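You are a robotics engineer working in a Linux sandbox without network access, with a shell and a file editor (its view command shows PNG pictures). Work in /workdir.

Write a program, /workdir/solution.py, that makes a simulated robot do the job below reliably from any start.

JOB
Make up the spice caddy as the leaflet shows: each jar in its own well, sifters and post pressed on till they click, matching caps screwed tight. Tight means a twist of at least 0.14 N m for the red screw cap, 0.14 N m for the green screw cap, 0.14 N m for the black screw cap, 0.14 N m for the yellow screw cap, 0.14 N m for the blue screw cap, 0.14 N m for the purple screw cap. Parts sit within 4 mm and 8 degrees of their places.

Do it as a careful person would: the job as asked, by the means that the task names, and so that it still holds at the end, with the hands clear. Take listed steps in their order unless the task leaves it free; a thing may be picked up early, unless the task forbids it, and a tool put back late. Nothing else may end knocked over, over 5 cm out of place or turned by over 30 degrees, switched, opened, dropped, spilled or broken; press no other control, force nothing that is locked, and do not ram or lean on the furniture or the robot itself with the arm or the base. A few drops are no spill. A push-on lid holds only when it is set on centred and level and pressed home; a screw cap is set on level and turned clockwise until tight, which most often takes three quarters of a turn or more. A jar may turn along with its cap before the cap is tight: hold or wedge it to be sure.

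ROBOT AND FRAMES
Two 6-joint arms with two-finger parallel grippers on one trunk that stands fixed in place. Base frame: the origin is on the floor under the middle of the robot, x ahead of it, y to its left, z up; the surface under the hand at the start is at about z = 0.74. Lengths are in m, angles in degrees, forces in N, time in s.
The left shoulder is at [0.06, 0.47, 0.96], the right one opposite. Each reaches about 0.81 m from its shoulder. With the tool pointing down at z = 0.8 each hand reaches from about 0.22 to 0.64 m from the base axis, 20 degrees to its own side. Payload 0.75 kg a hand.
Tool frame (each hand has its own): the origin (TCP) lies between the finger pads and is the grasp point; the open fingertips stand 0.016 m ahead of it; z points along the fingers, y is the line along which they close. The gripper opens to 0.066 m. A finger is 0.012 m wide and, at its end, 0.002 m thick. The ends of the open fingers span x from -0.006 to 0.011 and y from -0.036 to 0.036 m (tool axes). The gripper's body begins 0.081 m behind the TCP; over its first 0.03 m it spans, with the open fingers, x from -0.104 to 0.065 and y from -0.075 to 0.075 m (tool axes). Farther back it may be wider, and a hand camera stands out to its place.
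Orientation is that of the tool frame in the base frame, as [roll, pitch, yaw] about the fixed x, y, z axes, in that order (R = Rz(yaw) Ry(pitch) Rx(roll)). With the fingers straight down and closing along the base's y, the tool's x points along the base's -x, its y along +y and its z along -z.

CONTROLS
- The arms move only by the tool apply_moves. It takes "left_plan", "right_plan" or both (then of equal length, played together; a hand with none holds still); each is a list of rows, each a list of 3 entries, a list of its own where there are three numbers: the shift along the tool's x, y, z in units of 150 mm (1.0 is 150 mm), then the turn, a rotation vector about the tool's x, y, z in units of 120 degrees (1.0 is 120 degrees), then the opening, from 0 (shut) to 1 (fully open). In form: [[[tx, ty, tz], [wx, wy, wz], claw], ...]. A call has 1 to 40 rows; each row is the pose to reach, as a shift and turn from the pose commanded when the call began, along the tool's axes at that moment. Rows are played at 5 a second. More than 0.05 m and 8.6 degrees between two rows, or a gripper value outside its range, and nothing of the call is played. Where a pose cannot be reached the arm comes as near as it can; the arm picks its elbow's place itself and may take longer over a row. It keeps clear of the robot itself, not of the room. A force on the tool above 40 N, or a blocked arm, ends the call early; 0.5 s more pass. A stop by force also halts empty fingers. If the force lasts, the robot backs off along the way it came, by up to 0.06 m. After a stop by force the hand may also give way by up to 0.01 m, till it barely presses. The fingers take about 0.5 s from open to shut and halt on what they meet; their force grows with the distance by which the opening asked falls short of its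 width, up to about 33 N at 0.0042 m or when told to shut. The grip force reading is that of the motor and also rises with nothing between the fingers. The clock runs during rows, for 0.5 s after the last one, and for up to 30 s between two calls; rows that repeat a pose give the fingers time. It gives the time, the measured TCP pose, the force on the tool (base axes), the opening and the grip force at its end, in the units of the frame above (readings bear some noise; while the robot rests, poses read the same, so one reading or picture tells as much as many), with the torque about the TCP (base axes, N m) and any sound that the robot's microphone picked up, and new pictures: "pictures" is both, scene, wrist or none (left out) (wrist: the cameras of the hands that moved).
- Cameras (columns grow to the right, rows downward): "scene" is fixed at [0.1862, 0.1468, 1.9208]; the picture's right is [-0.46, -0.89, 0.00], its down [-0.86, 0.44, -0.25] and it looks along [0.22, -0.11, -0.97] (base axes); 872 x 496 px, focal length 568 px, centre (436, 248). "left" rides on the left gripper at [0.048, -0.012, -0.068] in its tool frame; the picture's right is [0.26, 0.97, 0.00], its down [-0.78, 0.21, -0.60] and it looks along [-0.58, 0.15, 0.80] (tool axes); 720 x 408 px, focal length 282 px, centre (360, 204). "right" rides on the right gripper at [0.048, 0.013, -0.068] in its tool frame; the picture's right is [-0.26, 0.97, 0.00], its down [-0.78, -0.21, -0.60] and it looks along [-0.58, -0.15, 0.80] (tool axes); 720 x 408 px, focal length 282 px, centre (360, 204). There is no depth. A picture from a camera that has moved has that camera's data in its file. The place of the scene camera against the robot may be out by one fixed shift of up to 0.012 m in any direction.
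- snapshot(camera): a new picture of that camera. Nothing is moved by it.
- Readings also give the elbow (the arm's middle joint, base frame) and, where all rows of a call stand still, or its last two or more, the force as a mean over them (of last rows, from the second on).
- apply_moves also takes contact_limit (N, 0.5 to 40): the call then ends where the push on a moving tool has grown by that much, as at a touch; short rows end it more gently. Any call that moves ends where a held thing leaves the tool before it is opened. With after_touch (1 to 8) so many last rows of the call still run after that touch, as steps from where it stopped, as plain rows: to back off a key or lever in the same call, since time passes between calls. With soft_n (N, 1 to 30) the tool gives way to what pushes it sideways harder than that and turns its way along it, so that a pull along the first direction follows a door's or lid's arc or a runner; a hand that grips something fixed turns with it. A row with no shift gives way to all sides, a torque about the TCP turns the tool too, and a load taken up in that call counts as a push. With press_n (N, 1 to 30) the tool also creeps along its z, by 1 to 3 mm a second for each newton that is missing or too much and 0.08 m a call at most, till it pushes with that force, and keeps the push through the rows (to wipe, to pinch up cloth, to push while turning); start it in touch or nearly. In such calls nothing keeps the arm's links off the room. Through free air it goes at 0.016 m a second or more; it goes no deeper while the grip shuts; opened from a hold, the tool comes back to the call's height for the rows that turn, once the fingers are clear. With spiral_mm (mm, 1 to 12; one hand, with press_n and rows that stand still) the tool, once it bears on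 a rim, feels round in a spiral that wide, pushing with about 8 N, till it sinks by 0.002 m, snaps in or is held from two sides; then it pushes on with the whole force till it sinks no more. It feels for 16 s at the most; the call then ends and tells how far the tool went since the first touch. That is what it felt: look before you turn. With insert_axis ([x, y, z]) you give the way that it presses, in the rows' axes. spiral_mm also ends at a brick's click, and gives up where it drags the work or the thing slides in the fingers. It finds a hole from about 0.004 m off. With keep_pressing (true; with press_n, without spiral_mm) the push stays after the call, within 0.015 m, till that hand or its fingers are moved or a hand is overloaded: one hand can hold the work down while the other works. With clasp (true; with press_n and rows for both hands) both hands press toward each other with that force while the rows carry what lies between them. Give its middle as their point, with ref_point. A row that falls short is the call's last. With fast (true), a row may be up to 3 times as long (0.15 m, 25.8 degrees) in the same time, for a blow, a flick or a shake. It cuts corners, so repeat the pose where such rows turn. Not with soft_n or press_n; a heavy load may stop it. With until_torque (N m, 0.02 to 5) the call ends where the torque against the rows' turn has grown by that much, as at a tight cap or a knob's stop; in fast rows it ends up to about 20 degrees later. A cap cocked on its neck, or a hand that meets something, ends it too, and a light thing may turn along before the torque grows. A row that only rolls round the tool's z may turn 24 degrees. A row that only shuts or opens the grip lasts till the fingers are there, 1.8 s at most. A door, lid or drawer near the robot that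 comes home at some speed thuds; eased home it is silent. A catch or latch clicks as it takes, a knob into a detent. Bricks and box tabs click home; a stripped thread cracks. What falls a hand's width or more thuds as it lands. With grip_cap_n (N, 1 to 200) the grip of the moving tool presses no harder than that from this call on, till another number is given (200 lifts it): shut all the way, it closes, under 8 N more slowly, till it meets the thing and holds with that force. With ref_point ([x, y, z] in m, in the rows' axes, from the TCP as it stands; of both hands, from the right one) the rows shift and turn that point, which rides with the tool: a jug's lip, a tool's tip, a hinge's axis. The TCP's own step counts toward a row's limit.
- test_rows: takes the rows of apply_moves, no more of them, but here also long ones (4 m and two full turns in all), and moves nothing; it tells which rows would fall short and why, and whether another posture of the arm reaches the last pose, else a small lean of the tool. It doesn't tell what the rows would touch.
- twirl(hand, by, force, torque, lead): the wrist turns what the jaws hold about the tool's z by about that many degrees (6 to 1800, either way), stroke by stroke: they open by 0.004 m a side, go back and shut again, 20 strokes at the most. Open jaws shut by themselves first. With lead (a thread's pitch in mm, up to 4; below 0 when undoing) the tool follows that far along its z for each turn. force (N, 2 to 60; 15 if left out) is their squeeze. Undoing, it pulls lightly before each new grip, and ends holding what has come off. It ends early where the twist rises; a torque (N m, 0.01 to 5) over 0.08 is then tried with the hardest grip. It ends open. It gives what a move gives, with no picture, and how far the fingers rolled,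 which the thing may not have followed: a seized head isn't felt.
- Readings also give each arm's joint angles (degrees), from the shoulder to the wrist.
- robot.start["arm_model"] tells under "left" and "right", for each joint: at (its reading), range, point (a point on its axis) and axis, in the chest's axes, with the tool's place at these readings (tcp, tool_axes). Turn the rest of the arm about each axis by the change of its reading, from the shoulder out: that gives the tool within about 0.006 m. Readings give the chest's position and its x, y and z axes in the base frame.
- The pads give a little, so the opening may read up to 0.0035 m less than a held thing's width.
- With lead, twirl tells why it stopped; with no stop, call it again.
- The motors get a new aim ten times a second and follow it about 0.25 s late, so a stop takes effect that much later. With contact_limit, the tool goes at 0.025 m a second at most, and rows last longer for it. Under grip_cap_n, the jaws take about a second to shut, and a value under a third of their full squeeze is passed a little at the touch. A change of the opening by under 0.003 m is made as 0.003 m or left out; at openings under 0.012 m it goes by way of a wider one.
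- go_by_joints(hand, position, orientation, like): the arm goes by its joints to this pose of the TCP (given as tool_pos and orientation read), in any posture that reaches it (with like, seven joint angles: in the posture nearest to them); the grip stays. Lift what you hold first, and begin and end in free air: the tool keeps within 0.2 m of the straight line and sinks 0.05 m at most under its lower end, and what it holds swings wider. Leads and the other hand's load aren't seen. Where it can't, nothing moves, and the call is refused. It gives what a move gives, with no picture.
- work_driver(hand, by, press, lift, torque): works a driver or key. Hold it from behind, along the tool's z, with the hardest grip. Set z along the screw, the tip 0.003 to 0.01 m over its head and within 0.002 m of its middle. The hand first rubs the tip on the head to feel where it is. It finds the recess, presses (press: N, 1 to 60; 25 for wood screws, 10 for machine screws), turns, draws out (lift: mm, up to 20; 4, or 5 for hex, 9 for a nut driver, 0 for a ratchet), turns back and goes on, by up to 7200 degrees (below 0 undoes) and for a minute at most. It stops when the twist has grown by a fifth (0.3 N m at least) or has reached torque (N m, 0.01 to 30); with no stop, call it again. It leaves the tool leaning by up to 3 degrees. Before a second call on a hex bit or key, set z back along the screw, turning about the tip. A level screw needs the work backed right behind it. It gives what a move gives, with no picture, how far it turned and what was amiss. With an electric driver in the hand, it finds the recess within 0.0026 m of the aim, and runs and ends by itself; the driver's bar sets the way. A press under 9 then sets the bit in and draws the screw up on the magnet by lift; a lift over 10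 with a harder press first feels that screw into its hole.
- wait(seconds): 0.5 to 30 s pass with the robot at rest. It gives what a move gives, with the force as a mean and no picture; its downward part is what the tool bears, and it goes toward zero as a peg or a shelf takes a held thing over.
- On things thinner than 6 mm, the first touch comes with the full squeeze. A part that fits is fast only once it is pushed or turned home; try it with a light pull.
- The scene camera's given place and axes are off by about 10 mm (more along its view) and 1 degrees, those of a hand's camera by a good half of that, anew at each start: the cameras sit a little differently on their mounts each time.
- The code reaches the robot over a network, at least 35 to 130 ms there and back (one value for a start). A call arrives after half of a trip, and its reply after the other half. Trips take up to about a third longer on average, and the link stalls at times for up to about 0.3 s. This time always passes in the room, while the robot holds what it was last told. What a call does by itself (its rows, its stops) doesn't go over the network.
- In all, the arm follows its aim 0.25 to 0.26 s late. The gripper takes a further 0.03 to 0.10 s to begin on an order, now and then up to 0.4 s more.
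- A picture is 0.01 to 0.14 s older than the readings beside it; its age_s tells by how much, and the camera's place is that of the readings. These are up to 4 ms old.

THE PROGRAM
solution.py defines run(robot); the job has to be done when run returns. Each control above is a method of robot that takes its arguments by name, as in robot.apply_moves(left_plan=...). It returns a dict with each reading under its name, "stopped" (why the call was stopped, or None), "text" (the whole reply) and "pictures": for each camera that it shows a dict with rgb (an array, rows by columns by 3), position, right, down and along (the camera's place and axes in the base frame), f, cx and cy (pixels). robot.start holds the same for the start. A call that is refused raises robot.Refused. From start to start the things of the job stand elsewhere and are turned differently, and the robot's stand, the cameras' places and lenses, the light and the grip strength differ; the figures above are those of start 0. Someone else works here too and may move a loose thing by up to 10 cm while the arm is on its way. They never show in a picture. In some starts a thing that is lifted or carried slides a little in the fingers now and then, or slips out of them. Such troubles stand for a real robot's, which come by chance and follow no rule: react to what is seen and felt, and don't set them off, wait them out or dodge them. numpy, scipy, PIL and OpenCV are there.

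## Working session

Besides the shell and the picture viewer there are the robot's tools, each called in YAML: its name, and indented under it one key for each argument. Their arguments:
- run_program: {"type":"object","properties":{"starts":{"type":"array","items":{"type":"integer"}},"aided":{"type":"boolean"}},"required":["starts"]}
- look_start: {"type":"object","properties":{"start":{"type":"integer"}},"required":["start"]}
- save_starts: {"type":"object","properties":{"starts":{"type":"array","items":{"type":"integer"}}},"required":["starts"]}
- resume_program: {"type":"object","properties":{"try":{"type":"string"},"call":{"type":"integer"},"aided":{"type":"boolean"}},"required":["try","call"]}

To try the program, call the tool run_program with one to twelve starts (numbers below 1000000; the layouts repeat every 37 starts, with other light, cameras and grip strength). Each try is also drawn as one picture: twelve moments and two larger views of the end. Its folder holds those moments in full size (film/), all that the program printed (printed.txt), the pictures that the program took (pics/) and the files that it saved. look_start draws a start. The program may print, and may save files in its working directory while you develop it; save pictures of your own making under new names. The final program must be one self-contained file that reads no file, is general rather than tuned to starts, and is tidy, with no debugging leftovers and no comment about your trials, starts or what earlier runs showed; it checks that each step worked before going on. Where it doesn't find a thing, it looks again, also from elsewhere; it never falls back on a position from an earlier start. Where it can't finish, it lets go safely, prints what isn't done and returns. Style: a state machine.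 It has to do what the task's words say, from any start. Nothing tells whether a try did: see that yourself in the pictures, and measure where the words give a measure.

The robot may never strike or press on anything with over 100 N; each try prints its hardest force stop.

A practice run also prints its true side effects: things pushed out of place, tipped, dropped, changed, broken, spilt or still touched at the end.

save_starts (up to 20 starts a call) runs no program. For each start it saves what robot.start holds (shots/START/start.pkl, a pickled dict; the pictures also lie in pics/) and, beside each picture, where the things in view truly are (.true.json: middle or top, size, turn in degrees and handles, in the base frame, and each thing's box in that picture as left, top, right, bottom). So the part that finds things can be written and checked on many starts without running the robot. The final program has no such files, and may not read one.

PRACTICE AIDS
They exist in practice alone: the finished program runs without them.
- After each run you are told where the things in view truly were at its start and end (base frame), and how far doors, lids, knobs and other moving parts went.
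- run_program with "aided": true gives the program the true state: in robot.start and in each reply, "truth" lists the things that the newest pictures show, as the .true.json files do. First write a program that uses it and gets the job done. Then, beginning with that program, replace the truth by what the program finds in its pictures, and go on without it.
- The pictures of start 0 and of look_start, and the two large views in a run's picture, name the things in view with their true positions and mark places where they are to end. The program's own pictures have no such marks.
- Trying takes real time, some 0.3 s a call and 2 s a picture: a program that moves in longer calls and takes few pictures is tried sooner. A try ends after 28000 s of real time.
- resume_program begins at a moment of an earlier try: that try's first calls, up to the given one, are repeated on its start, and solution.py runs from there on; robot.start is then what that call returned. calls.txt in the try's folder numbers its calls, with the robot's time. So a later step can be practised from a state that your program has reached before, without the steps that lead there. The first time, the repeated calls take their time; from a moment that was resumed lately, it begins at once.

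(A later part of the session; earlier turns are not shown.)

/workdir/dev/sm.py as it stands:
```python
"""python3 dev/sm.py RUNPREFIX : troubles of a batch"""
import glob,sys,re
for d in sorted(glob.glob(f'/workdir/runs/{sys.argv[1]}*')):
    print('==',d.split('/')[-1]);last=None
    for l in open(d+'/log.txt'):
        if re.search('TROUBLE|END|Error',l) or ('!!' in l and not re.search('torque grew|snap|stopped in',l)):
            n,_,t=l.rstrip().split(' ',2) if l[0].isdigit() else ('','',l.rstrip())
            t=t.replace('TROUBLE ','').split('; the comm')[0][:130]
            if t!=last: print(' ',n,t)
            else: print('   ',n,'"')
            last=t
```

run_program:
  starts: [123,124,125,126,127,128,129,147]
  aided: true

```text
start 123: the program ran to its end; ended at 2304 s after 1667 calls; force stops 0; side effects: none; picture: runs/021_start123/film.png
truly, at the start (base frame, m): spice caddy middle [0.535, 0.039, 0.769], turned -94.0 degrees; square paprika jar middle [0.42, 0.256, 0.792], turned 117.0 degrees; square thyme jar middle [0.354, 0.471, 0.802], turned 57.0 degrees; square pepper jar middle [0.328, 0.304, 0.802], turned -47.0 degrees; square mustard jar middle [0.533, 0.436, 0.802], turned -91.0 degrees; square salt jar middle [0.536, 0.209, 0.779], turned -100.0 degrees; square onion jar middle [0.305, 0.131, 0.792], turned -171.0 degrees; sifter middle [0.416, -0.213, 0.756], turned 60.0 degrees; red screw cap middle [0.393, -0.451, 0.753], turned -147.0 degrees; sifter middle [0.302, 0.041, 0.746], turned 154.0 degrees; green screw cap middle [0.367, -0.307, 0.763], turned -171.0 degrees; sifter middle [0.367, -0.026, 0.746], turned -88.0 degrees; black screw cap middle [0.614, -0.406, 0.76], turned -14.0 degrees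; sifter middle [0.722, -0.267, 0.746], turned 147.0 degrees; yellow screw cap middle [0.496, -0.369, 0.763], turned -90.0 degrees; sifter middle [0.578, -0.297, 0.756], turned -62.0 degrees
truly, at the end (base frame, m): spice caddy middle [0.399, 0.129, 0.769], turned -94.0 degrees; square paprika jar middle [0.359, 0.212, 0.802], turned 83.0 degrees; square thyme jar middle [0.354, 0.132, 0.802], turned -7.0 degrees; square pepper jar middle [0.348, 0.052, 0.802], turned -7.0 degrees; square mustard jar middle [0.451, 0.205, 0.802], turned -97.0 degrees; square salt jar middle [0.445, 0.125, 0.802], turned -7.0 degrees; square onion jar middle [0.439, 0.046, 0.802], turned -97.0 degrees; red screw cap middle [0.359, 0.212, 0.847], turned 158.0 degrees; green screw cap middle [0.354, 0.132, 0.847], turned 99.0 degrees; black screw cap middle [0.348, 0.052, 0.847], turned -80.0 degrees; yellow screw cap middle [0.451, 0.205, 0.847], turned -156.0 degrees; blue screw cap middle [0.445, 0.125, 0.847], turned 109.0 degrees; purple screw cap middle [0.439, 0.046, 0.847], turned -158.0 degrees; carrying post middle [0.399, 0.129, 0.847], turned -151.0 degrees; slate board middle [0.472, 0.396, 0.745], turned -98.0 degrees; tea light middle [0.4, -0.617, 0.748], turned -90.0 degrees

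start 124: the program ran to its end; ended at 2057 s after 1370 calls; force stops 0; side effects: none; picture: runs/021_start124/film.png
truly, at the start (base frame, m): spice caddy middle [0.544, 0.047, 0.769], turned -91.0 degrees; square paprika jar middle [0.387, 0.224, 0.792], turned -83.0 degrees; square thyme jar middle [0.389, 0.157, 0.792], turned 176.0 degrees; square pepper jar middle [0.355, 0.433, 0.802], turned 8.0 degrees; square mustard jar middle [0.552, 0.423, 0.802], turned -80.0 degrees; square salt jar middle [0.585, 0.274, 0.802], turned -17.0 degrees; square onion jar middle [0.763, 0.343, 0.769], turned -87.0 degrees; sifter middle [0.381, -0.047, 0.746], turned 92.0 degrees; red screw cap middle [0.677, -0.235, 0.761], turned 52.0 degrees; sifter middle [0.514, -0.187, 0.756], turned 103.0 degrees; green screw cap middle [0.366, -0.149, 0.753], turned 101.0 degrees; sifter middle [0.57, -0.5, 0.746], turned 92.0 degrees; black screw cap middle [0.648, -0.443, 0.753], turned 138.0 degrees; sifter middle [0.428, -0.169, 0.753], turned -89.0 degrees; yellow screw cap middle [0.546, -0.369, 0.763], turned -90.0 degrees; sifter middle [0.457, -0.494, 0.746], turned 174.0 degrees
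truly, at the end (base frame, m): spice caddy middle [0.394, 0.121, 0.769], turned -89.0 degrees; square paprika jar middle [0.347, 0.2, 0.802], turned 88.0 degrees; square thyme jar middle [0.348, 0.12, 0.802], turned 88.0 degrees; square pepper jar middle [0.349, 0.04, 0.802], turned 178.0 degrees; square mustard jar middle [0.439, 0.201, 0.802], turned -2.0 degrees; square salt jar middle [0.44, 0.121, 0.802], turned -92.0 degrees; square onion jar middle [0.763, 0.343, 0.769], turned -87.0 degrees; sifter middle [0.556, 0.541, 0.746], turned -51.0 degrees; red screw cap middle [0.347, 0.2, 0.847], turned -5.0 degrees; green screw cap middle [0.348, 0.12, 0.847], turned -107.0 degrees; black screw cap middle [0.349, 0.04, 0.847], turned -27.0 degrees; yellow screw cap middle [0.439, 0.201, 0.847], turned -157.0 degrees; blue screw cap middle [0.44, 0.121, 0.847], turned 72.0 degrees; purple screw cap middle [0.383, -0.447, 0.753], turned -175.0 degrees; carrying post middle [0.394, 0.121, 0.847], turned 36.0 degrees; slate board middle [0.5, 0.371, 0.745], turned -87.0 degrees
Not done: the onion jar (the onion jar is nowhere to be seen)
Not done: the onion sifter (an earlier step is open)
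Not done: the onion cap (an earlier step is open)

start 125: the program ran to its end; ended at 2013 s after 1483 calls; force stops 0; side effects: none; picture: runs/021_start125/film.png
truly, at the start (base frame, m): spice caddy middle [0.52, 0.098, 0.769], turned -93.0 degrees; square paprika jar middle [0.725, 0.315, 0.762], turned 162.0 degrees; square thyme jar middle [0.347, 0.357, 0.802], turned -11.0 degrees; square pepper jar middle [0.522, 0.382, 0.802], turned 125.0 degrees; square mustard jar middle [0.533, 0.479, 0.802], turned -84.0 degrees; square salt jar middle [0.535, 0.262, 0.78], turned 1.0 degrees; square onion jar middle [0.325, 0.231, 0.792], turned -23.0 degrees; sifter middle [0.488, -0.25, 0.756], turned 21.0 degrees; red screw cap middle [0.586, -0.289, 0.763], turned 164.0 degrees; sifter middle [0.568, -0.412, 0.746], turned -108.0 degrees; green screw cap middle [0.659, -0.35, 0.753], turned -131.0 degrees; sifter middle [0.315, -0.297, 0.756], turned -84.0 degrees; black screw cap middle [0.571, -0.088, 0.753], turned -19.0 degrees; sifter middle [0.301, -0.017, 0.746], turned -23.0 degrees; yellow screw cap middle [0.496, -0.319, 0.763], turned -90.0 degrees; sifter middle [0.423, -0.282, 0.756], turned 101.0 degrees
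truly, at the end (base frame, m): spice caddy middle [0.445, 0.165, 0.769], turned -95.0 degrees; square paprika jar middle [0.406, 0.249, 0.802], turned -98.0 degrees; square thyme jar middle [0.399, 0.169, 0.802], turned -98.0 degrees; square pepper jar middle [0.392, 0.089, 0.802], turned 82.0 degrees; square mustard jar middle [0.497, 0.24, 0.802], turned 173.0 degrees; square salt jar middle [0.49, 0.161, 0.802], turned -98.0 degrees; square onion jar middle [0.483, 0.081, 0.802], turned -7.0 degrees; red screw cap middle [0.406, 0.249, 0.847], turned 41.0 degrees; green screw cap middle [0.399, 0.169, 0.847], turned 142.0 degrees; black screw cap middle [0.392, 0.089, 0.847], turned -174.0 degrees; yellow screw cap middle [0.497, 0.24, 0.847], turned 142.0 degrees; blue screw cap middle [0.49, 0.161, 0.847], turned 60.0 degrees; purple screw cap middle [0.483, 0.081, 0.847], turned 8.0 degrees; carrying post middle [0.445, 0.165, 0.847], turned 0.0 degrees; tea light middle [0.4, -0.567, 0.748], turned -90.0 degrees; slate board middle [0.478, 0.432, 0.745], turned -91.0 degrees

start 126: the program ran to its end; ended at 2215 s after 1563 calls; force stops 0; side effects: none; picture: runs/021_start126/film.png
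truly, at the start (base frame, m): spice caddy middle [0.556, 0.045, 0.769], turned -90.0 degrees; square paprika jar middle [0.659, 0.217, 0.792], turned -171.0 degrees; square thyme jar middle [0.586, 0.339, 0.802], turned -77.0 degrees; square pepper jar middle [0.356, 0.203, 0.792], turned 128.0 degrees; square mustard jar middle [0.553, 0.454, 0.802], turned -85.0 degrees; square salt jar middle [0.345, 0.356, 0.802], turned 53.0 degrees; square onion jar middle [0.456, 0.593, 0.762], turned 65.0 degrees; sifter middle [0.358, -0.288, 0.756], turned -12.0 degrees; red screw cap middle [0.665, -0.285, 0.763], turned -35.0 degrees; sifter middle [0.571, -0.169, 0.753], turned -178.0 degrees; green screw cap middle [0.455, -0.253, 0.763], turned 23.0 degrees; sifter middle [0.366, -0.074, 0.746], turned -135.0 degrees; black screw cap middle [0.412, -0.363, 0.763], turned 9.0 degrees; sifter middle [0.396, -0.145, 0.746], turned -122.0 degrees; yellow screw cap middle [0.546, -0.369, 0.763], turned -90.0 degrees; sifter middle [0.393, -0.456, 0.746], turned -161.0 degrees
truly, at the end (base frame, m): spice caddy middle [0.413, 0.135, 0.769], turned -89.0 degrees; square paprika jar middle [0.367, 0.215, 0.802], turned 88.0 degrees; square thyme jar middle [0.368, 0.135, 0.802], turned 178.0 degrees; square pepper jar middle [0.368, 0.055, 0.802], turned 88.0 degrees; square mustard jar middle [0.459, 0.216, 0.802], turned 178.0 degrees; square salt jar middle [0.459, 0.136, 0.802], turned 88.0 degrees; square onion jar middle [0.46, 0.056, 0.802], turned 178.0 degrees; red screw cap middle [0.367, 0.215, 0.847], turned 72.0 degrees; green screw cap middle [0.368, 0.135, 0.847], turned 178.0 degrees; black screw cap middle [0.368, 0.055, 0.847], turned -151.0 degrees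; yellow screw cap middle [0.459, 0.216, 0.847], turned -122.0 degrees; blue screw cap middle [0.459, 0.136, 0.847], turned -153.0 degrees; purple screw cap middle [0.46, 0.056, 0.847], turned -67.0 degrees; carrying post middle [0.413, 0.135, 0.847], turned -26.0 degrees; slate board middle [0.497, 0.408, 0.745], turned -92.0 degrees; tea light middle [0.45, -0.617, 0.748], turned -90.0 degrees

start 127: the program ran to its end; ended at 2119 s after 1514 calls; force stops 1, the hardest at 40 N; side effects: none; picture: runs/021_start127/film.png
truly, at the start (base frame, m): spice caddy middle [0.48, 0.007, 0.769], turned -104.0 degrees; square paprika jar middle [0.32, 0.213, 0.792], turned -48.0 degrees; square thyme jar middle [0.633, 0.381, 0.762], turned 112.0 degrees; square pepper jar middle [0.497, 0.302, 0.802], turned -81.0 degrees; square mustard jar middle [0.443, 0.448, 0.802], turned -78.0 degrees; square salt jar middle [0.337, 0.384, 0.802], turned -159.0 degrees; square onion jar middle [0.235, 0.486, 0.802], turned 154.0 degrees; sifter middle [0.669, -0.265, 0.746], turned 40.0 degrees; red screw cap middle [0.452, -0.201, 0.763], turned -8.0 degrees; sifter middle [0.281, -0.095, 0.746], turned 165.0 degrees; green screw cap middle [0.303, -0.229, 0.763], turned -175.0 degrees; sifter middle [0.367, -0.45, 0.746], turned -2.0 degrees; black screw cap middle [0.509, -0.396, 0.763], turned -4.0 degrees; sifter middle [0.324, 0.104, 0.746], turned -1.0 degrees; yellow screw cap middle [0.449, -0.365, 0.763], turned -90.0 degrees; sifter middle [0.296, -0.338, 0.756], turned 45.0 degrees
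truly, at the end (base frame, m): spice caddy middle [0.388, 0.105, 0.769], turned -102.0 degrees; square paprika jar middle [0.36, 0.193, 0.802], turned -105.0 degrees; square thyme jar middle [0.343, 0.115, 0.802], turned 75.0 degrees; square pepper jar middle [0.325, 0.037, 0.802], turned -105.0 degrees; square mustard jar middle [0.45, 0.173, 0.802], turned 165.0 degrees; square salt jar middle [0.432, 0.095, 0.802], turned 75.0 degrees; square onion jar middle [0.415, 0.017, 0.802], turned 165.0 degrees; red screw cap middle [0.36, 0.193, 0.847], turned -179.0 degrees; green screw cap middle [0.343, 0.115, 0.847], turned -107.0 degrees; black screw cap middle [0.325, 0.037, 0.847], turned -133.0 degrees; yellow screw cap middle [0.45, 0.173, 0.847], turned 145.0 degrees; blue screw cap middle [0.432, 0.095, 0.847], turned -121.0 degrees; purple screw cap middle [0.415, 0.017, 0.847], turned -121.0 degrees; carrying post middle [0.388, 0.105, 0.847], turned -19.0 degrees; slate board middle [0.393, 0.396, 0.745], turned -85.0 degrees; tea light middle [0.35, -0.617, 0.748], turned -90.0 degrees

start 128: the program ran to its end; ended at 1993 s after 1427 calls; force stops 0; side effects: none; picture: runs/021_start128/film.png
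truly, at the start (base frame, m): spice caddy middle [0.58, 0.037, 0.769], turned -78.0 degrees; square paprika jar middle [0.641, 0.294, 0.802], turned -169.0 degrees; square thyme jar middle [0.57, 0.23, 0.792], turned -8.0 degrees; square pepper jar middle [0.359, 0.166, 0.792], turned -36.0 degrees; square mustard jar middle [0.54, 0.437, 0.802], turned -81.0 degrees; square salt jar middle [0.623, 0.479, 0.802], turned 13.0 degrees; square onion jar middle [0.393, 0.492, 0.802], turned -88.0 degrees; sifter middle [0.356, -0.193, 0.756], turned 76.0 degrees; red screw cap middle [0.701, -0.301, 0.753], turned 63.0 degrees; sifter middle [0.367, -0.06, 0.746], turned -86.0 degrees; green screw cap middle [0.688, -0.43, 0.753], turned 156.0 degrees; sifter middle [0.606, -0.482, 0.746], turned -170.0 degrees; black screw cap middle [0.466, -0.359, 0.763], turned 102.0 degrees; sifter middle [0.537, -0.235, 0.756], turned 12.0 degrees; yellow screw cap middle [0.546, -0.369, 0.763], turned -90.0 degrees; sifter middle [0.362, -0.31, 0.756], turned -5.0 degrees
truly, at the end (base frame, m): spice caddy middle [0.402, 0.133, 0.769], turned -90.0 degrees; square paprika jar middle [0.356, 0.213, 0.802], turned 88.0 degrees; square thyme jar middle [0.356, 0.132, 0.802], turned -92.0 degrees; square pepper jar middle [0.357, 0.052, 0.802], turned -92.0 degrees; square mustard jar middle [0.448, 0.213, 0.802], turned 178.0 degrees; square salt jar middle [0.448, 0.133, 0.802], turned -92.0 degrees; square onion jar middle [0.449, 0.053, 0.802], turned -2.0 degrees; red screw cap middle [0.356, 0.213, 0.847], turned 88.0 degrees; green screw cap middle [0.356, 0.132, 0.847], turned 26.0 degrees; black screw cap middle [0.357, 0.052, 0.847], turned -36.0 degrees; yellow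 screw cap middle [0.448, 0.213, 0.847], turned 164.0 degrees; blue screw cap middle [0.448, 0.133, 0.847], turned -167.0 degrees; purple screw cap middle [0.449, 0.053, 0.847], turned 87.0 degrees; carrying post middle [0.402, 0.133, 0.847], turned 23.0 degrees; slate board middle [0.487, 0.387, 0.745], turned -88.0 degrees; tea light middle [0.45, -0.617, 0.748], turned -90.0 degrees

start 129: the program ran to its end; ended at 2233 s after 1524 calls; force stops 0; side effects: none; picture: runs/021_start129/film.png
truly, at the start (base frame, m): spice caddy middle [0.528, 0.113, 0.769], turned -91.0 degrees; square paprika jar middle [0.306, 0.194, 0.792], turned -138.0 degrees; square thyme jar middle [0.335, 0.412, 0.802], turned -163.0 degrees; square pepper jar middle [0.296, 0.647, 0.762], turned 35.0 degrees; square mustard jar middle [0.493, 0.502, 0.802], turned -82.0 degrees; square salt jar middle [0.329, 0.279, 0.792], turned 159.0 degrees; square onion jar middle [0.63, 0.523, 0.792], turned 14.0 degrees; sifter middle [0.45, -0.061, 0.746], turned 43.0 degrees; red screw cap middle [0.364, -0.244, 0.763], turned -8.0 degrees; sifter middle [0.52, -0.42, 0.746], turned -132.0 degrees; green screw cap middle [0.508, -0.191, 0.763], turned 25.0 degrees; sifter middle [0.579, -0.339, 0.756], turned -11.0 degrees; black screw cap middle [0.546, -0.1, 0.753], turned 18.0 degrees; sifter middle [0.317, -0.062, 0.746], turned -73.0 degrees; yellow screw cap middle [0.496, -0.319, 0.763], turned -90.0 degrees; sifter middle [0.619, -0.072, 0.746], turned 111.0 degrees
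truly, at the end (base frame, m): spice caddy middle [0.45, 0.176, 0.769], turned -93.0 degrees; square paprika jar middle [0.408, 0.258, 0.802], turned 175.0 degrees; square thyme jar middle [0.404, 0.179, 0.802], turned 174.0 degrees; square pepper jar middle [0.4, 0.099, 0.802], turned -96.0 degrees; square mustard jar middle [0.5, 0.254, 0.802], turned 175.0 degrees; square salt jar middle [0.496, 0.174, 0.802], turned -96.0 degrees; square onion jar middle [0.492, 0.094, 0.802], turned -95.0 degrees; red screw cap middle [0.408, 0.258, 0.847], turned -126.0 degrees; green screw cap middle [0.404, 0.179, 0.847], turned -98.0 degrees; black screw cap middle [0.4, 0.099, 0.847], turned 130.0 degrees; yellow screw cap middle [0.5, 0.254, 0.847], turned 161.0 degrees; blue screw cap middle [0.496, 0.174, 0.847], turned 10.0 degrees; purple screw cap middle [0.492, 0.094, 0.847], turned 87.0 degrees; carrying post middle [0.45, 0.176, 0.847], turned -146.0 degrees; slate board middle [0.438, 0.454, 0.745], turned -89.0 degrees; tea light middle [0.4, -0.567, 0.748], turned -90.0 degrees

start 147: the program ran to its end; ended at 2174 s after 1569 calls; force stops 0; side effects: none; picture: runs/021_start147/film.png
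truly, at the start (base frame, m): spice caddy middle [0.514, 0.099, 0.769], turned -99.0 degrees; square paprika jar middle [0.322, 0.148, 0.792], turned -42.0 degrees; square thyme jar middle [0.476, 0.257, 0.786], turned -7.0 degrees; square pepper jar middle [0.531, 0.257, 0.784], turned 159.0 degrees; square mustard jar middle [0.494, 0.474, 0.802], turned -81.0 degrees; square salt jar middle [0.455, 0.374, 0.802], turned -36.0 degrees; square onion jar middle [0.289, 0.609, 0.762], turned -71.0 degrees; sifter middle [0.595, -0.079, 0.746], turned 73.0 degrees; red screw cap middle [0.36, -0.191, 0.763], turned 113.0 degrees; sifter middle [0.301, -0.078, 0.746], turned 48.0 degrees; green screw cap middle [0.332, -0.403, 0.753], turned -47.0 degrees; sifter middle [0.417, -0.363, 0.754], turned 151.0 degrees; black screw cap middle [0.634, -0.233, 0.759], turned -83.0 degrees; sifter middle [0.354, 0.039, 0.746], turned 133.0 degrees; yellow screw cap middle [0.496, -0.319, 0.763], turned -90.0 degrees; sifter middle [0.743, -0.353, 0.746], turned -57.0 degrees
truly, at the end (base frame, m): spice caddy middle [0.432, 0.152, 0.769], turned -99.0 degrees; square paprika jar middle [0.399, 0.238, 0.802], turned -102.0 degrees; square thyme jar middle [0.387, 0.159, 0.802], turned 78.0 degrees; square pepper jar middle [0.374, 0.08, 0.802], turned -102.0 degrees; square mustard jar middle [0.49, 0.224, 0.802], turned 168.0 degrees; square salt jar middle [0.478, 0.145, 0.802], turned -12.0 degrees; square onion jar middle [0.465, 0.066, 0.802], turned -12.0 degrees; red screw cap middle [0.399, 0.238, 0.847], turned -26.0 degrees; green screw cap middle [0.387, 0.159, 0.847], turned -145.0 degrees; black screw cap middle [0.374, 0.08, 0.847], turned 131.0 degrees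; yellow screw cap middle [0.49, 0.224, 0.847], turned 167.0 degrees; blue screw cap middle [0.478, 0.145, 0.847], turned 107.0 degrees; purple screw cap middle [0.465, 0.066, 0.847], turned -114.0 degrees; carrying post middle [0.432, 0.152, 0.847], turned 41.0 degrees; slate board middle [0.441, 0.424, 0.745], turned -88.0 degrees; tea light middle [0.4, -0.567, 0.748], turned -90.0 degrees
```

```bash
cd /workdir && python3 dev/sm.py 021
```

```text
== 021_start123
  364 mustard jar stopped in row 4 (left hand): the held thing left the tool
  1234 pepper cap the pepper cap is not to be seen in the hand
    1237 "
    1240 "
  1606 post the post is not where it was
  1667 END real 2764 cpu 161 rss 213
== 021_start124
  110 onion jar the onion jar is nowhere to be seen
    143 "
    175 "
  237 paprika jar the paprika jar is not where it was
  816 salt cap the arm fell short
  1017 pepper cap the fingers did not get round the pepper cap
  1370 END real 2396 cpu 140 rss 298
== 021_start125
  1483 END real 2490 cpu 145 rss 221
== 021_start126
  1014 mustard cap the mustard cap is not to be seen in the hand
    1049 "
    1052 "
  1183 thyme cap there is no way to take the thyme cap
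    1189 "
  1204 paprika cap the paprika cap is not to be seen in the hand
    1207 "
    1210 "
  1563 END real 2715 cpu 147 rss 219
== 021_start127
  113 salt cap the salt cap is nowhere to be seen
  194 thyme sifter stopped in row 2 (left hand): the force on the tool passed its limit at 40 N (the readings are from after the stop)
  467 thyme jar the thyme jar is not where it was
  1514 END real 2661 cpu 158 rss 266
== 021_start128
  1427 END real 2472 cpu 129 rss 236
== 021_start129
  120 mustard jar the mustard jar is nowhere to be seen
  762    !! pop None
  801 paprika sifter the paprika sifter is not where it was
  1524 END real 2672 cpu 159 rss 303
== 021_start147
  145 pepper jar the pepper jar is not to be seen in the hand
    148 "
    151 "
  1569 END real 2685 cpu 169 rss 214
```

```bash
cd /workdir && cat src/a_head.py src/h_job.py
```

```text
"""Makes up the spice caddy: six jars, six sifters, six caps and the post, in the leaflet's order.

The hand cameras find every part by its print or outline and calibrate the arms on the way.
The left hand does all the fitting, straight from above; the caddy is slid within its reach
first, and parts that it cannot take as they lie are stood up or passed over the table.
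"""
import itertools
from functools import lru_cache
from operator import attrgetter, itemgetter

import cv2
import numpy as np
from numpy.linalg import inv, norm

cv2.setNumThreads(1)
rad, deg, by_cost, by_support = np.radians, np.degrees, itemgetter(0), attrgetter("support")

TABLE = 0.74
TABLE_WIDTH = 1.204
PAD, PAD_HALF = 0.01, np.array([0.165, 0.115])
LEAFLET_HALF, LEAFLET_LEAN = (0.15, 0.21), rad(34)
SPICES = ("ONION", "SALT", "MUSTARD", "PEPPER", "THYME", "PAPRIKA")
WELLS = {spice: np.array([0.08 - 0.08 * (i % 3), 0.046 if i < 3 else -0.046, 0.0])
         for i, spice in enumerate(SPICES)}
CADDY_HALF = np.array([0.125, 0.095])
CADDY_TOP, WELL_FLOOR, PIN_TOP = 0.0368, 0.010, 0.058
JAR_HALF, JAR_BODY, JAR_TOP = 0.0218, 0.083, 0.104
SIFTER_RADIUS, SIFTER_TOP = 0.019, 0.012
CAP_RADIUS, CAP_TOP = 0.0228, 0.026
POST_PROFILE = ((0, .0162), (.023, .0162), (.034, .0092), (.11, .0081), (.115, .011), (.12, .0145),
                (.125, .0163), (.136, .016), (.141, .013), (.1435, .007), (.1445, .002))
POST_TOP = POST_PROFILE[-1][0]
UP = np.array([0.0, 0.0, 1.0])


# ---------------------------------------------------------------- geometry

def turn(axis, angle):
    """Rotation matrices about a coordinate axis (0, 1 or 2), for one angle or an array."""
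    i, j = (axis + 1) % 3, (axis + 2) % 3
    out = np.zeros(np.shape(angle) + (3, 3))
    out[..., axis, axis] = 1
    out[..., i, i] = out[..., j, j] = np.cos(angle)
    out[..., j, i] = np.sin(angle)
    out[..., i, j] = -out[..., j, i]
    return out


def frame(rotation=np.eye(3), origin=(0, 0, 0)):
    shape = np.broadcast_shapes(np.shape(rotation)[:-2], np.shape(origin)[:-1])
    out = np.zeros(shape + (4, 4))
    out[..., :3, :3], out[..., :3, 3], out[..., 3, 3] = rotation, origin, 1
    return out


def shift(x=0.0, y=0.0, z=0.0):
    return frame(origin=(x, y, z))


def carry(pose, points):
    """Points given in a frame (or in each of several), in the frame's parent."""
    points = np.asarray(points, float)
    if points.ndim == 1:
        return pose[..., :3, :3] @ points + pose[..., :3, 3]
    return points @ np.swapaxes(pose[..., :3, :3], -1, -2) + pose[..., None, :3, 3]


def unit(v):
    return v / (norm(v, axis=-1, keepdims=True) + 1e-12)


def from_rotvec(v):
    return cv2.Rodrigues(np.array(v, float))[0]


def to_rotvec(rotation):
    skew = (rotation - rotation.T)[[2, 0, 1], [1, 2, 0]] / 2
    return unit(skew) * np.arctan2(norm(skew), (np.trace(rotation) - 1) / 2)


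def from_twist(v):
    return frame(from_rotvec(v[:3]), v[3:6])


def to_twist(pose):
    return np.r_[to_rotvec(pose[:3, :3]), pose[:3, 3]]


def swing(a, b):
    """The least rotation that takes the direction a to the direction b."""
    axis = np.cross(a, b)
    return from_rotvec(unit(axis) * np.arctan2(norm(axis), np.dot(a, b)))


def tilt_of(pose):
    return deg(np.arccos(np.clip(pose[..., 2, 2], -1, 1)))


def yaw_of(pose):
    return np.arctan2(pose[..., 1, 0], pose[..., 0, 0])


def levelled(pose):
    """The pose turned so that its most nearly vertical axis is vertical."""
    k = np.argmax(abs(pose[2, :3]))
    return frame(swing(pose[:3, k], UP * np.sign(pose[2, k])) @ pose[:3, :3], pose[:3, 3])


def on_table(pose):
    return frame(turn(2, yaw_of(pose)), np.r_[pose[:2, 3], TABLE])


def grid(*axes):
    return np.stack(np.meshgrid(*axes, indexing="ij"), -1).reshape(-1, len(axes))


# ---------------------------------------------------------------- kinematics

SHOULDERS = {"left": np.array([0.06, 0.47, 0.96]), "right": np.array([0.06, -0.47, 0.96])}
UPPER_ARM, FOREARM, HAND = np.array([0.05955, 0.0, 0.3]), 0.3, 0.199744
FLANGE = np.array([[0.0, 0, 1], [0, 1, 0], [-1, 0, 0]])
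JOINT_LOW, JOINT_HIGH = rad([-170, -95, 26, -165, 14, -166]), rad([170, 70, 160, 165, 119, 166])


def pointing(yaw, lean=0.0, roll=0.0):
    """The tool pointing down, leant outward along the heading yaw and rolled about its z."""
    return turn(2, yaw) @ turn(1, np.pi - lean) @ turn(2, roll)


def elbow_of(side, q):
    return SHOULDERS[side] + turn(2, q[..., 0]) @ turn(1, q[..., 1]) @ UPPER_ARM


def forward(side, q):
    fore = turn(2, q[..., 0]) @ turn(1, q[..., 1] + q[..., 2] - np.pi / 2)
    tool = fore @ turn(0, q[..., 3]) @ turn(1, q[..., 4]) @ turn(0, q[..., 5]) @ FLANGE
    return frame(tool, elbow_of(side, q) + fore[..., 0] * FOREARM + tool[..., 2] * HAND)


def inverse(side, pose):
    """Joint angles for tool poses; out of reach the arm comes out straight, past its limits."""
    wrist = pose[..., :3, 3] - pose[..., :3, 2] * HAND - SHOULDERS[side]
    span, upper = norm(wrist, axis=-1), norm(UPPER_ARM)
    waist, rise = np.arctan2(wrist[..., 1], wrist[..., 0]), np.arcsin(wrist[..., 2] / span)
    near = np.arccos(np.clip((upper ** 2 + span ** 2 - FOREARM ** 2) / (2 * upper * span), -1, 1))
    far = np.arccos(np.clip((FOREARM ** 2 + span ** 2 - upper ** 2) / (2 * FOREARM * span), -1, 1))
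    lift = np.pi / 2 - rise - near - np.arctan2(UPPER_ARM[0], UPPER_ARM[2])
    rest = turn(1, rise - far) @ turn(2, -waist) @ pose[..., :3, :3] @ FLANGE.T
    return np.stack([waist, lift, far - rise + np.pi / 2 - lift,
                     np.arctan2(rest[..., 1, 0], -rest[..., 2, 0]),
                     np.arccos(np.clip(rest[..., 0, 0], -1, 1)),
                     np.arctan2(rest[..., 0, 1], rest[..., 0, 2])], -1)


def joint_room(q):
    """How far the joints are from the nearest limit."""
    return np.minimum(q - JOINT_LOW, JOINT_HIGH - q).min(-1)


# ---------------------------------------------------------------- the job

PRESS_FORCES = (9, 15, 20, 25, 30)
THREAD_PITCH, STROKE, TIGHT_TWIST = 0.003, rad(160), 0.38
SEATED_WITHIN = {"jar": (0.011, 0.007, 9), "sifter": (0.004, 0.006, 6), "cap": (0.004, 0.003, 6)}
PECKS = np.r_[np.zeros((2, 2)), 0.0026 * turn(2, rad([0, 180, 60, 240, 120, 300]))[:, :2, 0]]
MOST_STEPS = 1000


class Job:
    """The state machine: each state is a method that returns the next one."""

    def __init__(self, robot):
        self.arms = [Arm(robot, "right"), Arm(robot, "left")]
        self.arm = self.fitter = self.arms[1]
        self.room = Room(self.fitter)
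        self.scout = Scout(self.room, self.arms)
        self.part, self.grasp, self.seat, self.goal, self.avoid = self.room.caddy, 0, None, None, ()
        self.mapped = False

    # ---- taking stock

    def survey(self):
        """Calibrates both arms and finds everything on the table."""
        scout = self.scout
        for arm in self.arms:
            scout.calibrate_on_caddy(arm)
            scout.scan_side(arm, 10)
        scout.find_prints()
        scout.map_room()
        scout.find_prints()
        scout.find_post()
        self.mapped = True
        return self.choose

    def search(self):
        """Looks for a missing part, first where it was last, then all over the table."""
        scout, part = self.scout, self.part
        if part.last_seen is not None:
            self.arm = self.nearest_arm(part.last_seen)
            for radius in (0.06, 0.14):
                around = np.linspace(-radius, radius, 5)
                scout.scan(self.arm, grid(around, around, (TABLE + 0.04,)) + part.last_seen * (1, 1, 0), 4)
                scout.find_prints()
                scout.find_post()
                if part.pose is not None:
                    return self.choose
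        for self.arm in self.arms:
            scout.scan_side(self.arm, 7)
        scout.find_prints()
        scout.find_post()
        if part.pose is None:
            part.failures += 2
            raise Trouble(f"the {part} is nowhere to be seen")
        return self.choose

    def choose(self):
        """Takes up the next part in the leaflet's order."""
        room, missing = self.room, self.scout.missing()
        if room.caddy.given_up:
            return self.finish
        if not self.mapped:
            return self.survey
        if missing:
            self.part = missing[0]
            return self.search
        self.scout.views, self.scout.sightings = [], []
        due = list(filter(room.is_due, room.loose))
        if not due:
            return self.finish
        berth = room.caddy.pose
        if well_reach(berth) > WELL_REACH and not any(p.done for p in room.loose[3:]):
            self.part, berth = room.caddy, caddy_berth(room)
        if berth is None:
            raise Trouble("there is no room for the caddy within reach")
        blockers = [p for p in in_the_way(room, berth) if p.failures < 5]
        D("berth", berth[:2, 3].round(3), *blockers) if blockers or berth is not room.caddy.pose else 0  #D
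        if blockers:
            self.part = min(blockers, key=lambda p: (p.failures, tilt_of(p.pose) > 45))
            self.seat, self.avoid = None, between(room.caddy.pose, berth, 4)
        elif berth is not room.caddy.pose:
            self.seat, self.avoid = berth, ()
        else:
            self.part = min(due, key=lambda p: (p.step, p.failures // 2 + p.moves // 4, -p.moves, tilt_of(p.pose) > 45))
            self.seat, self.avoid = room.seat_of(self.part), ()
            if room.on_seat(self.part):
                return self.check
        return self.plan

    # ---- fetching a part

    def plan(self):
        """Settles the arm and the grasp; if the part is hemmed in, a neighbour is moved instead."""
        room, part = self.room, self.part
        gaps = {p: norm(p.centre - part.centre) for p in room.loose if p.pose is not None and not p.done and p is not part}
        neighbours = [p for p in sorted(gaps, key=gaps.get)[:2] if gaps[p] < 0.15]
        aside = [*self.avoid, shift(*part.centre[:2], TABLE)]
        for mover, seat, avoid in [(part, self.seat, self.avoid)] + [(p, None, aside) for p in neighbours]:
            mover.last_seen = mover.centre
            plan = plan_move(room, self.arms, mover, seat, avoid)
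            if plan:
                part.failures += mover is not part
                self.part, self.avoid, (self.arm, self.grasp, self.seat) = mover, avoid, plan
                return self.approach
        self.arm = self.nearest_arm(part.centre)
        if part.failures % 3 == 1:
            for doubted in [part] + neighbours:
                self.scout.examine(self.arm, doubted, spread=LOOSE / 3)
        raise Trouble(f"there is no way to take the {part}")

    def approach(self):
        """Looks at the part again from just before it."""
        arm, part, grasps, views = self.arm, self.part, grasps_of(self.part.kind), []
        grasp, back = grasps.poses[self.grasp], shift(z=-BACK_OFF[part.kind])
        stops = arm.joints_for(part.pose @ grasp @ back @ frame(origin=[(.05, 0, -.015), (.035, 0, -.01), (.025, 0, 0), (-.03, 0, -.01), TCP]))
        handy = (joint_room(stops) > 0) & (self.room.clearance(arm, stops, WIDEST) > 0.015)
        for joints in [*stops[:-1][handy[:-1]][:1], stops[-1]]:
            self.scout.travel(arm, joints)
            views.append(arm.view())
        fit = self.scout.update(part, views)
        if not fit or not fit.evidence[-1].telling:
            self.scout.examine(arm, part, views[-1:])
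            self.scout.travel(arm, arm.joints_for(part.pose @ grasp @ back))
        if norm(part.centre - part.last_seen) > 0.012:
            part.moves += 1
            return self.choose
        arm.open_to(grasps.openings[self.grasp])
        return self.take

    def take(self):
        arm, part, grasps = self.arm, self.part, grasps_of(self.part.kind)
        self.grip(part.pose @ grasps.poses[self.grasp], grasps.widths[self.grasp])
        if part.kind == "caddy":
            return self.slide
        arm.held, arm.in_hand, arm.sounds = part, inv(grasps.squared[self.grasp]), ""
        self.goal, part.pose = part.pose, None
        arm.glide(shift(z=0.025) @ arm.pose, 0.012)
        return self.deliver

    def slide(self):
        arm, caddy = self.arm, self.part
        hold, bias = inv(caddy.pose) @ arm.pose, arm.bias
        for pushed in in_the_way(self.room, self.seat):
            pushed.lose()
        try:
            for _ in range(2):
                arm.glide(self.seat @ hold, 0.01)
        finally:
            arm.bias = bias
            self.room.move_caddy(on_table(arm.pose @ inv(hold)))
        self.let_go()
        self.scout.examine(arm, caddy)
        caddy.moves += 1
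        caddy.failures += caddy.moves > 2
        return self.choose

    def deliver(self):
        """Decides, from how the part really sits in the hand, whether it goes to its seat or is put down."""
        arm, part = self.arm, self.part
        measured = self.scout.check_hold(arm)
        hold = inv(arm.in_hand)[None], np.array([arm.width]), np.zeros(1)
        if measured and self.seat is not None and not part.given_up:
            goal = best_place(self.room, arm, part, hold, self.room.seat_of(part))[2]
            if goal is not None:
                self.goal = goal
                return self.insert
        goal = best_place(self.room, arm, part, hold, None, self.avoid)[2]
        self.goal = self.goal if goal is None else goal
        return self.put_down

    def put_down(self):
        arm, part = self.arm, self.part
        self.hover(0.025)
        if self.lower(-0.0005, tolerance=0.004) > 0.012:
            raise Trouble(f"something is under the {part}")
        part.moves += 1
        self.let_go()
        part.pose = self.room.settled(part.kind, part.pose)
        if not self.scout.update(part, [arm.view()]):
            self.scout.examine(arm, part)
        return self.choose

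    # ---- fitting it

    def insert(self):
        """Measures the seat afresh and lowers the part onto it."""
        arm, part, room = self.arm, self.part, self.room
        sink, on_seat = SINK[part.kind], inv(room.seat_of(part)) @ self.goal
        self.scout.examine(arm, room.base_of(part), near=self.above_goal(HOVER[part.kind]))
        self.goal = room.seat_of(part) @ on_seat
        self.hover(HOVER[part.kind])
        if part.kind == "post":
            self.lower(HOVER["post"] - 0.022, tolerance=0.002, depth=0.005)
        for aside in PECKS:
            self.goal = shift(*aside) @ room.seat_of(part) @ on_seat
            self.lower(sink + 0.002, tolerance=0.0011, depth=0.002)
            high = self.lower(sink - 0.005, tolerance=0.0018, longest=0.004)
            if high < sink - 0.0025 and not arm.clicked:
                high = self.lower(-0.001, tolerance=0.004, longest=0.008)
            if high < 0.005 or arm.clicked:
                return self.press_home if part.kind in ("sifter", "post") else self.release
            arm.glide(shift(z=sink + 0.012) @ self.goal @ inv(arm.in_hand), 0.012)
            self.scout.check_hold(arm)
        arm.glide(arm.tool_at(self.above_goal(HOVER[part.kind])), 0.012)
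        raise Trouble(f"the {part} does not go in")

    def press_home(self):
        self.press_till_click(self.arm.in_hand[:3, 3], PRESS_FORCES[:-1])
        return self.release

    def release(self):
        self.let_go()
        self.part.home = self.arm.clicked
        return self.check

    def check(self):
        """Looks at how the part sits, and at what is left to do about it."""
        part = self.part
        if part.home and part.kind in ("sifter", "post"):
            part.pose, part.done = self.room.seat_of(part), True
            return self.choose
        if part.kind == "post":
            part.pose = self.room.seat_of(part)
            return self.tamp
        self.scout.examine(self.arm, part, spread=LOOSE / 3)
        aside, high, tilt = self.misfit()
        D(" check", part, "aside %.1f high %.1f tilt %.1f" % (aside * 1e3, high * 1e3, tilt), part.home)  #D
        if (np.array([aside, high, tilt]) > SEATED_WITHIN[part.kind]).any():
            part.failures += 1
            return self.plan if not part.given_up else self.choose
        if part.kind == "jar":
            part.pose, part.done = self.room.seat_of(part), True
        return {"jar": self.choose, "sifter": self.tamp, "cap": self.reach_cap}[part.kind]

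    def tamp(self):
        """Presses on the part's top with the shut fingertips."""
        arm, part = self.fitter, self.part
        self.arm, top = arm, carry(part.pose, UP * HEIGHTS[part.kind])
        goal = self.from_above(top, 0.0) @ shift(*-FINGERTIP)
        self.scout.travel(arm, arm.joints_for(arm.within_reach(shift(z=0.02) @ goal)))
        arm.open_to(0)
        arm.sounds = ""
        felt = arm.creep(shift(z=-0.008) @ goal, -UP, FINGERTIP, longest=0.008) > 0.002
        if felt:
            self.press_till_click(FINGERTIP, PRESS_FORCES)
        part.home = arm.clicked
        arm.glide(shift(z=0.03) @ goal)
        arm.open_to(WIDEST)
        if part.home:
            return self.check
        if not felt:
            part.lose()
        raise Trouble(f"the {part} did not click")

    def reach_cap(self):
        """Brings the open hand over the cap on its jar."""
        self.arm = arm = self.fitter
        self.scout.travel(arm, arm.joints_for(arm.within_reach(shift(z=0.035) @ self.round_cap())))
        return self.screw

    def screw(self):
        """Turns the cap clockwise, stroke by stroke, till a fresh grip finds it tight."""
        arm, cap = self.arm, self.part
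        for _ in range(8):
            arm.open_to(0.06)
            arm.roll_to(-STROKE, 20)
            if not self.scout.update(cap, [arm.view()]):
                raise Trouble(f"the {cap} is not to be seen on its jar")
            self.grip(self.round_cap(), 2 * CAP_RADIUS)
            arm.press(3)
            if cap.home and self.bears_twist():
                self.let_go()
                return self.check_cap
            cap.home = arm.roll_to(STROKE, until_torque=0.17) and self.bears_twist()
            turned = arm.read[5] + STROKE
            cap.pose = shift(z=-THREAD_PITCH * turned / rad(360)) @ cap.pose @ frame(turn(2, -turned))
            arm.press(0)
        raise Trouble(f"the {cap} does not get tight")

    def check_cap(self):
        """A tight cap is level and has gone down its thread."""
        cap = self.part
        self.scout.examine(self.arm, cap, spread=LOOSE / 3)
        _, high, tilt = self.misfit()
        D(" screwed", cap, "aside %.1f high %.1f tilt %.1f" % (_ * 1e3, high * 1e3, tilt))  #D
        if high > -0.0015 or tilt > 6:
            raise Trouble(f"the {cap} is not down on its jar")
        cap.done = True
        return self.choose

    # ---- trouble and the end

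    def setback(self, trouble):
        self.part.failures, self.part.trouble = self.part.failures + 1, str(trouble)
        self.arm.shunned.append(self.arm.read)
        return self.recover if self.part.failures < 2 * MOST_FAILURES else self.finish

    def recover(self):
        """Gets the hand clear after a step that failed, with the part if it is still held."""
        arm, part = self.arm, self.arm.held
        arm.ease_off()
        if part and arm.width < 0.008:
            part.last_seen, arm.held = arm.pose[:3, 3], None
        if not arm.held:
            self.let_go()
            return self.choose
        if arm.clicked:
            return self.release
        arm.glide(shift(z=0.03) @ arm.pose, 0.012)
        if part.failures % 2 == 0:
            self.seat = None
        return self.deliver if part.failures % 3 else self.abandon

    def abandon(self):
        """Lowers the held part over a free spot till it touches, however it hangs, and lets go."""
        arm, part = self.arm, self.arm.held
        places, costs = standing_places(self.room, arm, part, [self.room.caddy.pose])
        goal = self.from_above(places[costs.argmin(), :3, 3] + UP * 0.02, arm.read[5])
        self.scout.travel(arm, arm.joints_for(arm.within_reach(shift(z=HEIGHTS[part.kind]) @ goal)))
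        arm.creep(arm.within_reach(goal), -UP, tolerance=0.01, longest=0.01)
        self.let_go()
        part.lose()
        return self.choose

    def finish(self):
        """Takes both hands out of the way and tells what is not done."""
        for arm in self.arms * 2:
            try:
                self.scout.park(arm)
            except (Trouble, arm.robot.Refused) as trouble:
                print(f"The {arm.side} arm is not parked: {trouble}")
        for part in self.room.loose:
            if not part.done:
                print(f"Not done: the {part} ({part.trouble or self.room.caddy.trouble or 'an earlier step is open'})")
        return None

    # ---- motions and measures that the states share

    def nearest_arm(self, point):
        return min(self.arms, key=lambda arm: norm(arm.shoulder - point))

    def above_goal(self, height):
        """The posture that holds the part this high over where it is to go."""
        return self.arm.joints_for(self.arm.within_reach(shift(z=height) @ self.goal @ inv(self.arm.in_hand)))

    def hover(self, height):
        """Holds the part over where it is to go, once it has stopped shifting in the fingers."""
        for _ in range(3):
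            before = self.arm.in_hand
            self.scout.travel(self.arm, self.above_goal(height))
            self.scout.check_hold(self.arm)
            if norm((self.arm.in_hand - before)[:3, 3]) < 0.003:
                break

    def lower(self, height, **care):
        """Lowers the held part to this height over where it is to go; gives the height it got to."""
        arm = self.arm
        return height + arm.creep(shift(z=height) @ self.goal @ inv(arm.in_hand), -UP, arm.in_hand[:3, 3], **care)

    def round_cap(self):
        """The tool pose that begins a stroke, with the fingertips clear of the jar's shoulders."""
        return self.from_above(self.part.centre + UP * 0.007, -STROKE) @ shift(x=-0.001)

    def from_above(self, point, roll):
        """The tool pose that points straight down at a point, with the last joint at roll."""
        joints = self.arm.joints_for(self.arm.within_reach(frame(pointing(0), point)))
        return frame(self.arm.tool_at(np.r_[joints[:5], roll])[:3, :3], point)

    def misfit(self):
        """How far the part is beside and above its seat, and by how many degrees it leans."""
        offset = (self.part.pose - self.room.seat_of(self.part))[:3, 3]
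        return norm(offset[:2]), offset[2], tilt_of(self.part.pose)

    def grip(self, goal, width):
        """Brings the open fingers to the goal and shuts them on something of this width."""
        arm = self.arm
        short = arm.creep(goal, goal[:3, 2], tolerance=0.0013)
        if short > 0.004:
            raise Trouble(f"the fingers did not get round the {self.part}")
        if short > 0.001:
            arm.press(0)
        if short < -0.003:
            arm.creep(goal, -goal[:3, 2], tolerance=0.0013, depth=0.002)
        arm.open_to(0)
        D(" grip", arm.width)  #D
        if not -0.004 < arm.width - width < 0.0015:
            raise Trouble(f"the fingers did not close on the {self.part}")

    def let_go(self):
        """Takes the push off, opens a little, backs off and opens wide."""
        arm, room = self.arm, self.room
        arm.press(0)
        if arm.held:
            arm.held.pose, arm.held = arm.pose @ arm.in_hand, None
        arm.open_to(arm.width + 0.012)
        if room.clearance(arm, arm.read[None], WIDEST)[0] < 0.02:
            ways = unit(UP * np.array([[0], [1], [9]]) - arm.pose[:3, 2]) * BACK_OFF[self.part.kind]
            ends = [arm.within_reach(shift(*way) @ arm.pose) for way in ways]
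            clear = [room.clearance(arm, arm.joints_for(between(arm.pose, end, 5)[1:]), arm.width, [self.part]).min()
                     for end in ends]
            arm.glide(ends[np.argmax(np.minimum(clear, 0.012) - (0, 0.003, 0.005))], 0.015)
        arm.open_to(WIDEST)

    def press_till_click(self, point, forces):
        """Presses ever harder, unless the part gives way without a click."""
        arm, lowest = self.arm, self.arm.pose[2, 3] - SINK[self.part.kind]
        for force in forces:
            if not arm.clicked and arm.pose[2, 3] > lowest:
                arm.press(force, point)
                D("  press", force, arm.force, arm.pose[2, 3].round(4), arm.sounds)  #D

    def bears_twist(self):
        """Turns on by small steps; gives whether the cap then holds against the full twist."""
        arm = self.arm
        for _ in range(14):
            arm.roll_to(min(arm.aim[5] + rad(1.3), JOINT_HIGH[5]))
            D("  twist", deg(arm.read[5]).round(1), deg(arm.aim - arm.read)[5].round(1), arm.twist, arm.width)  #D
            if arm.twist >= TIGHT_TWIST:
                return True
        return False


def run(robot):
    job = Job(robot)
    state = job.choose
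    for step in itertools.count():
        if step > MOST_STEPS and state == job.choose:
            state = job.finish
        try:
            D("STATE", state.__name__, job.part, job.arm.side)  #D
            state = state()
        except (Trouble, robot.Refused) as trouble:
            D("TROUBLE", job.part, trouble)  #D
            state = job.setback(trouble)
        if state is None:
            return
```

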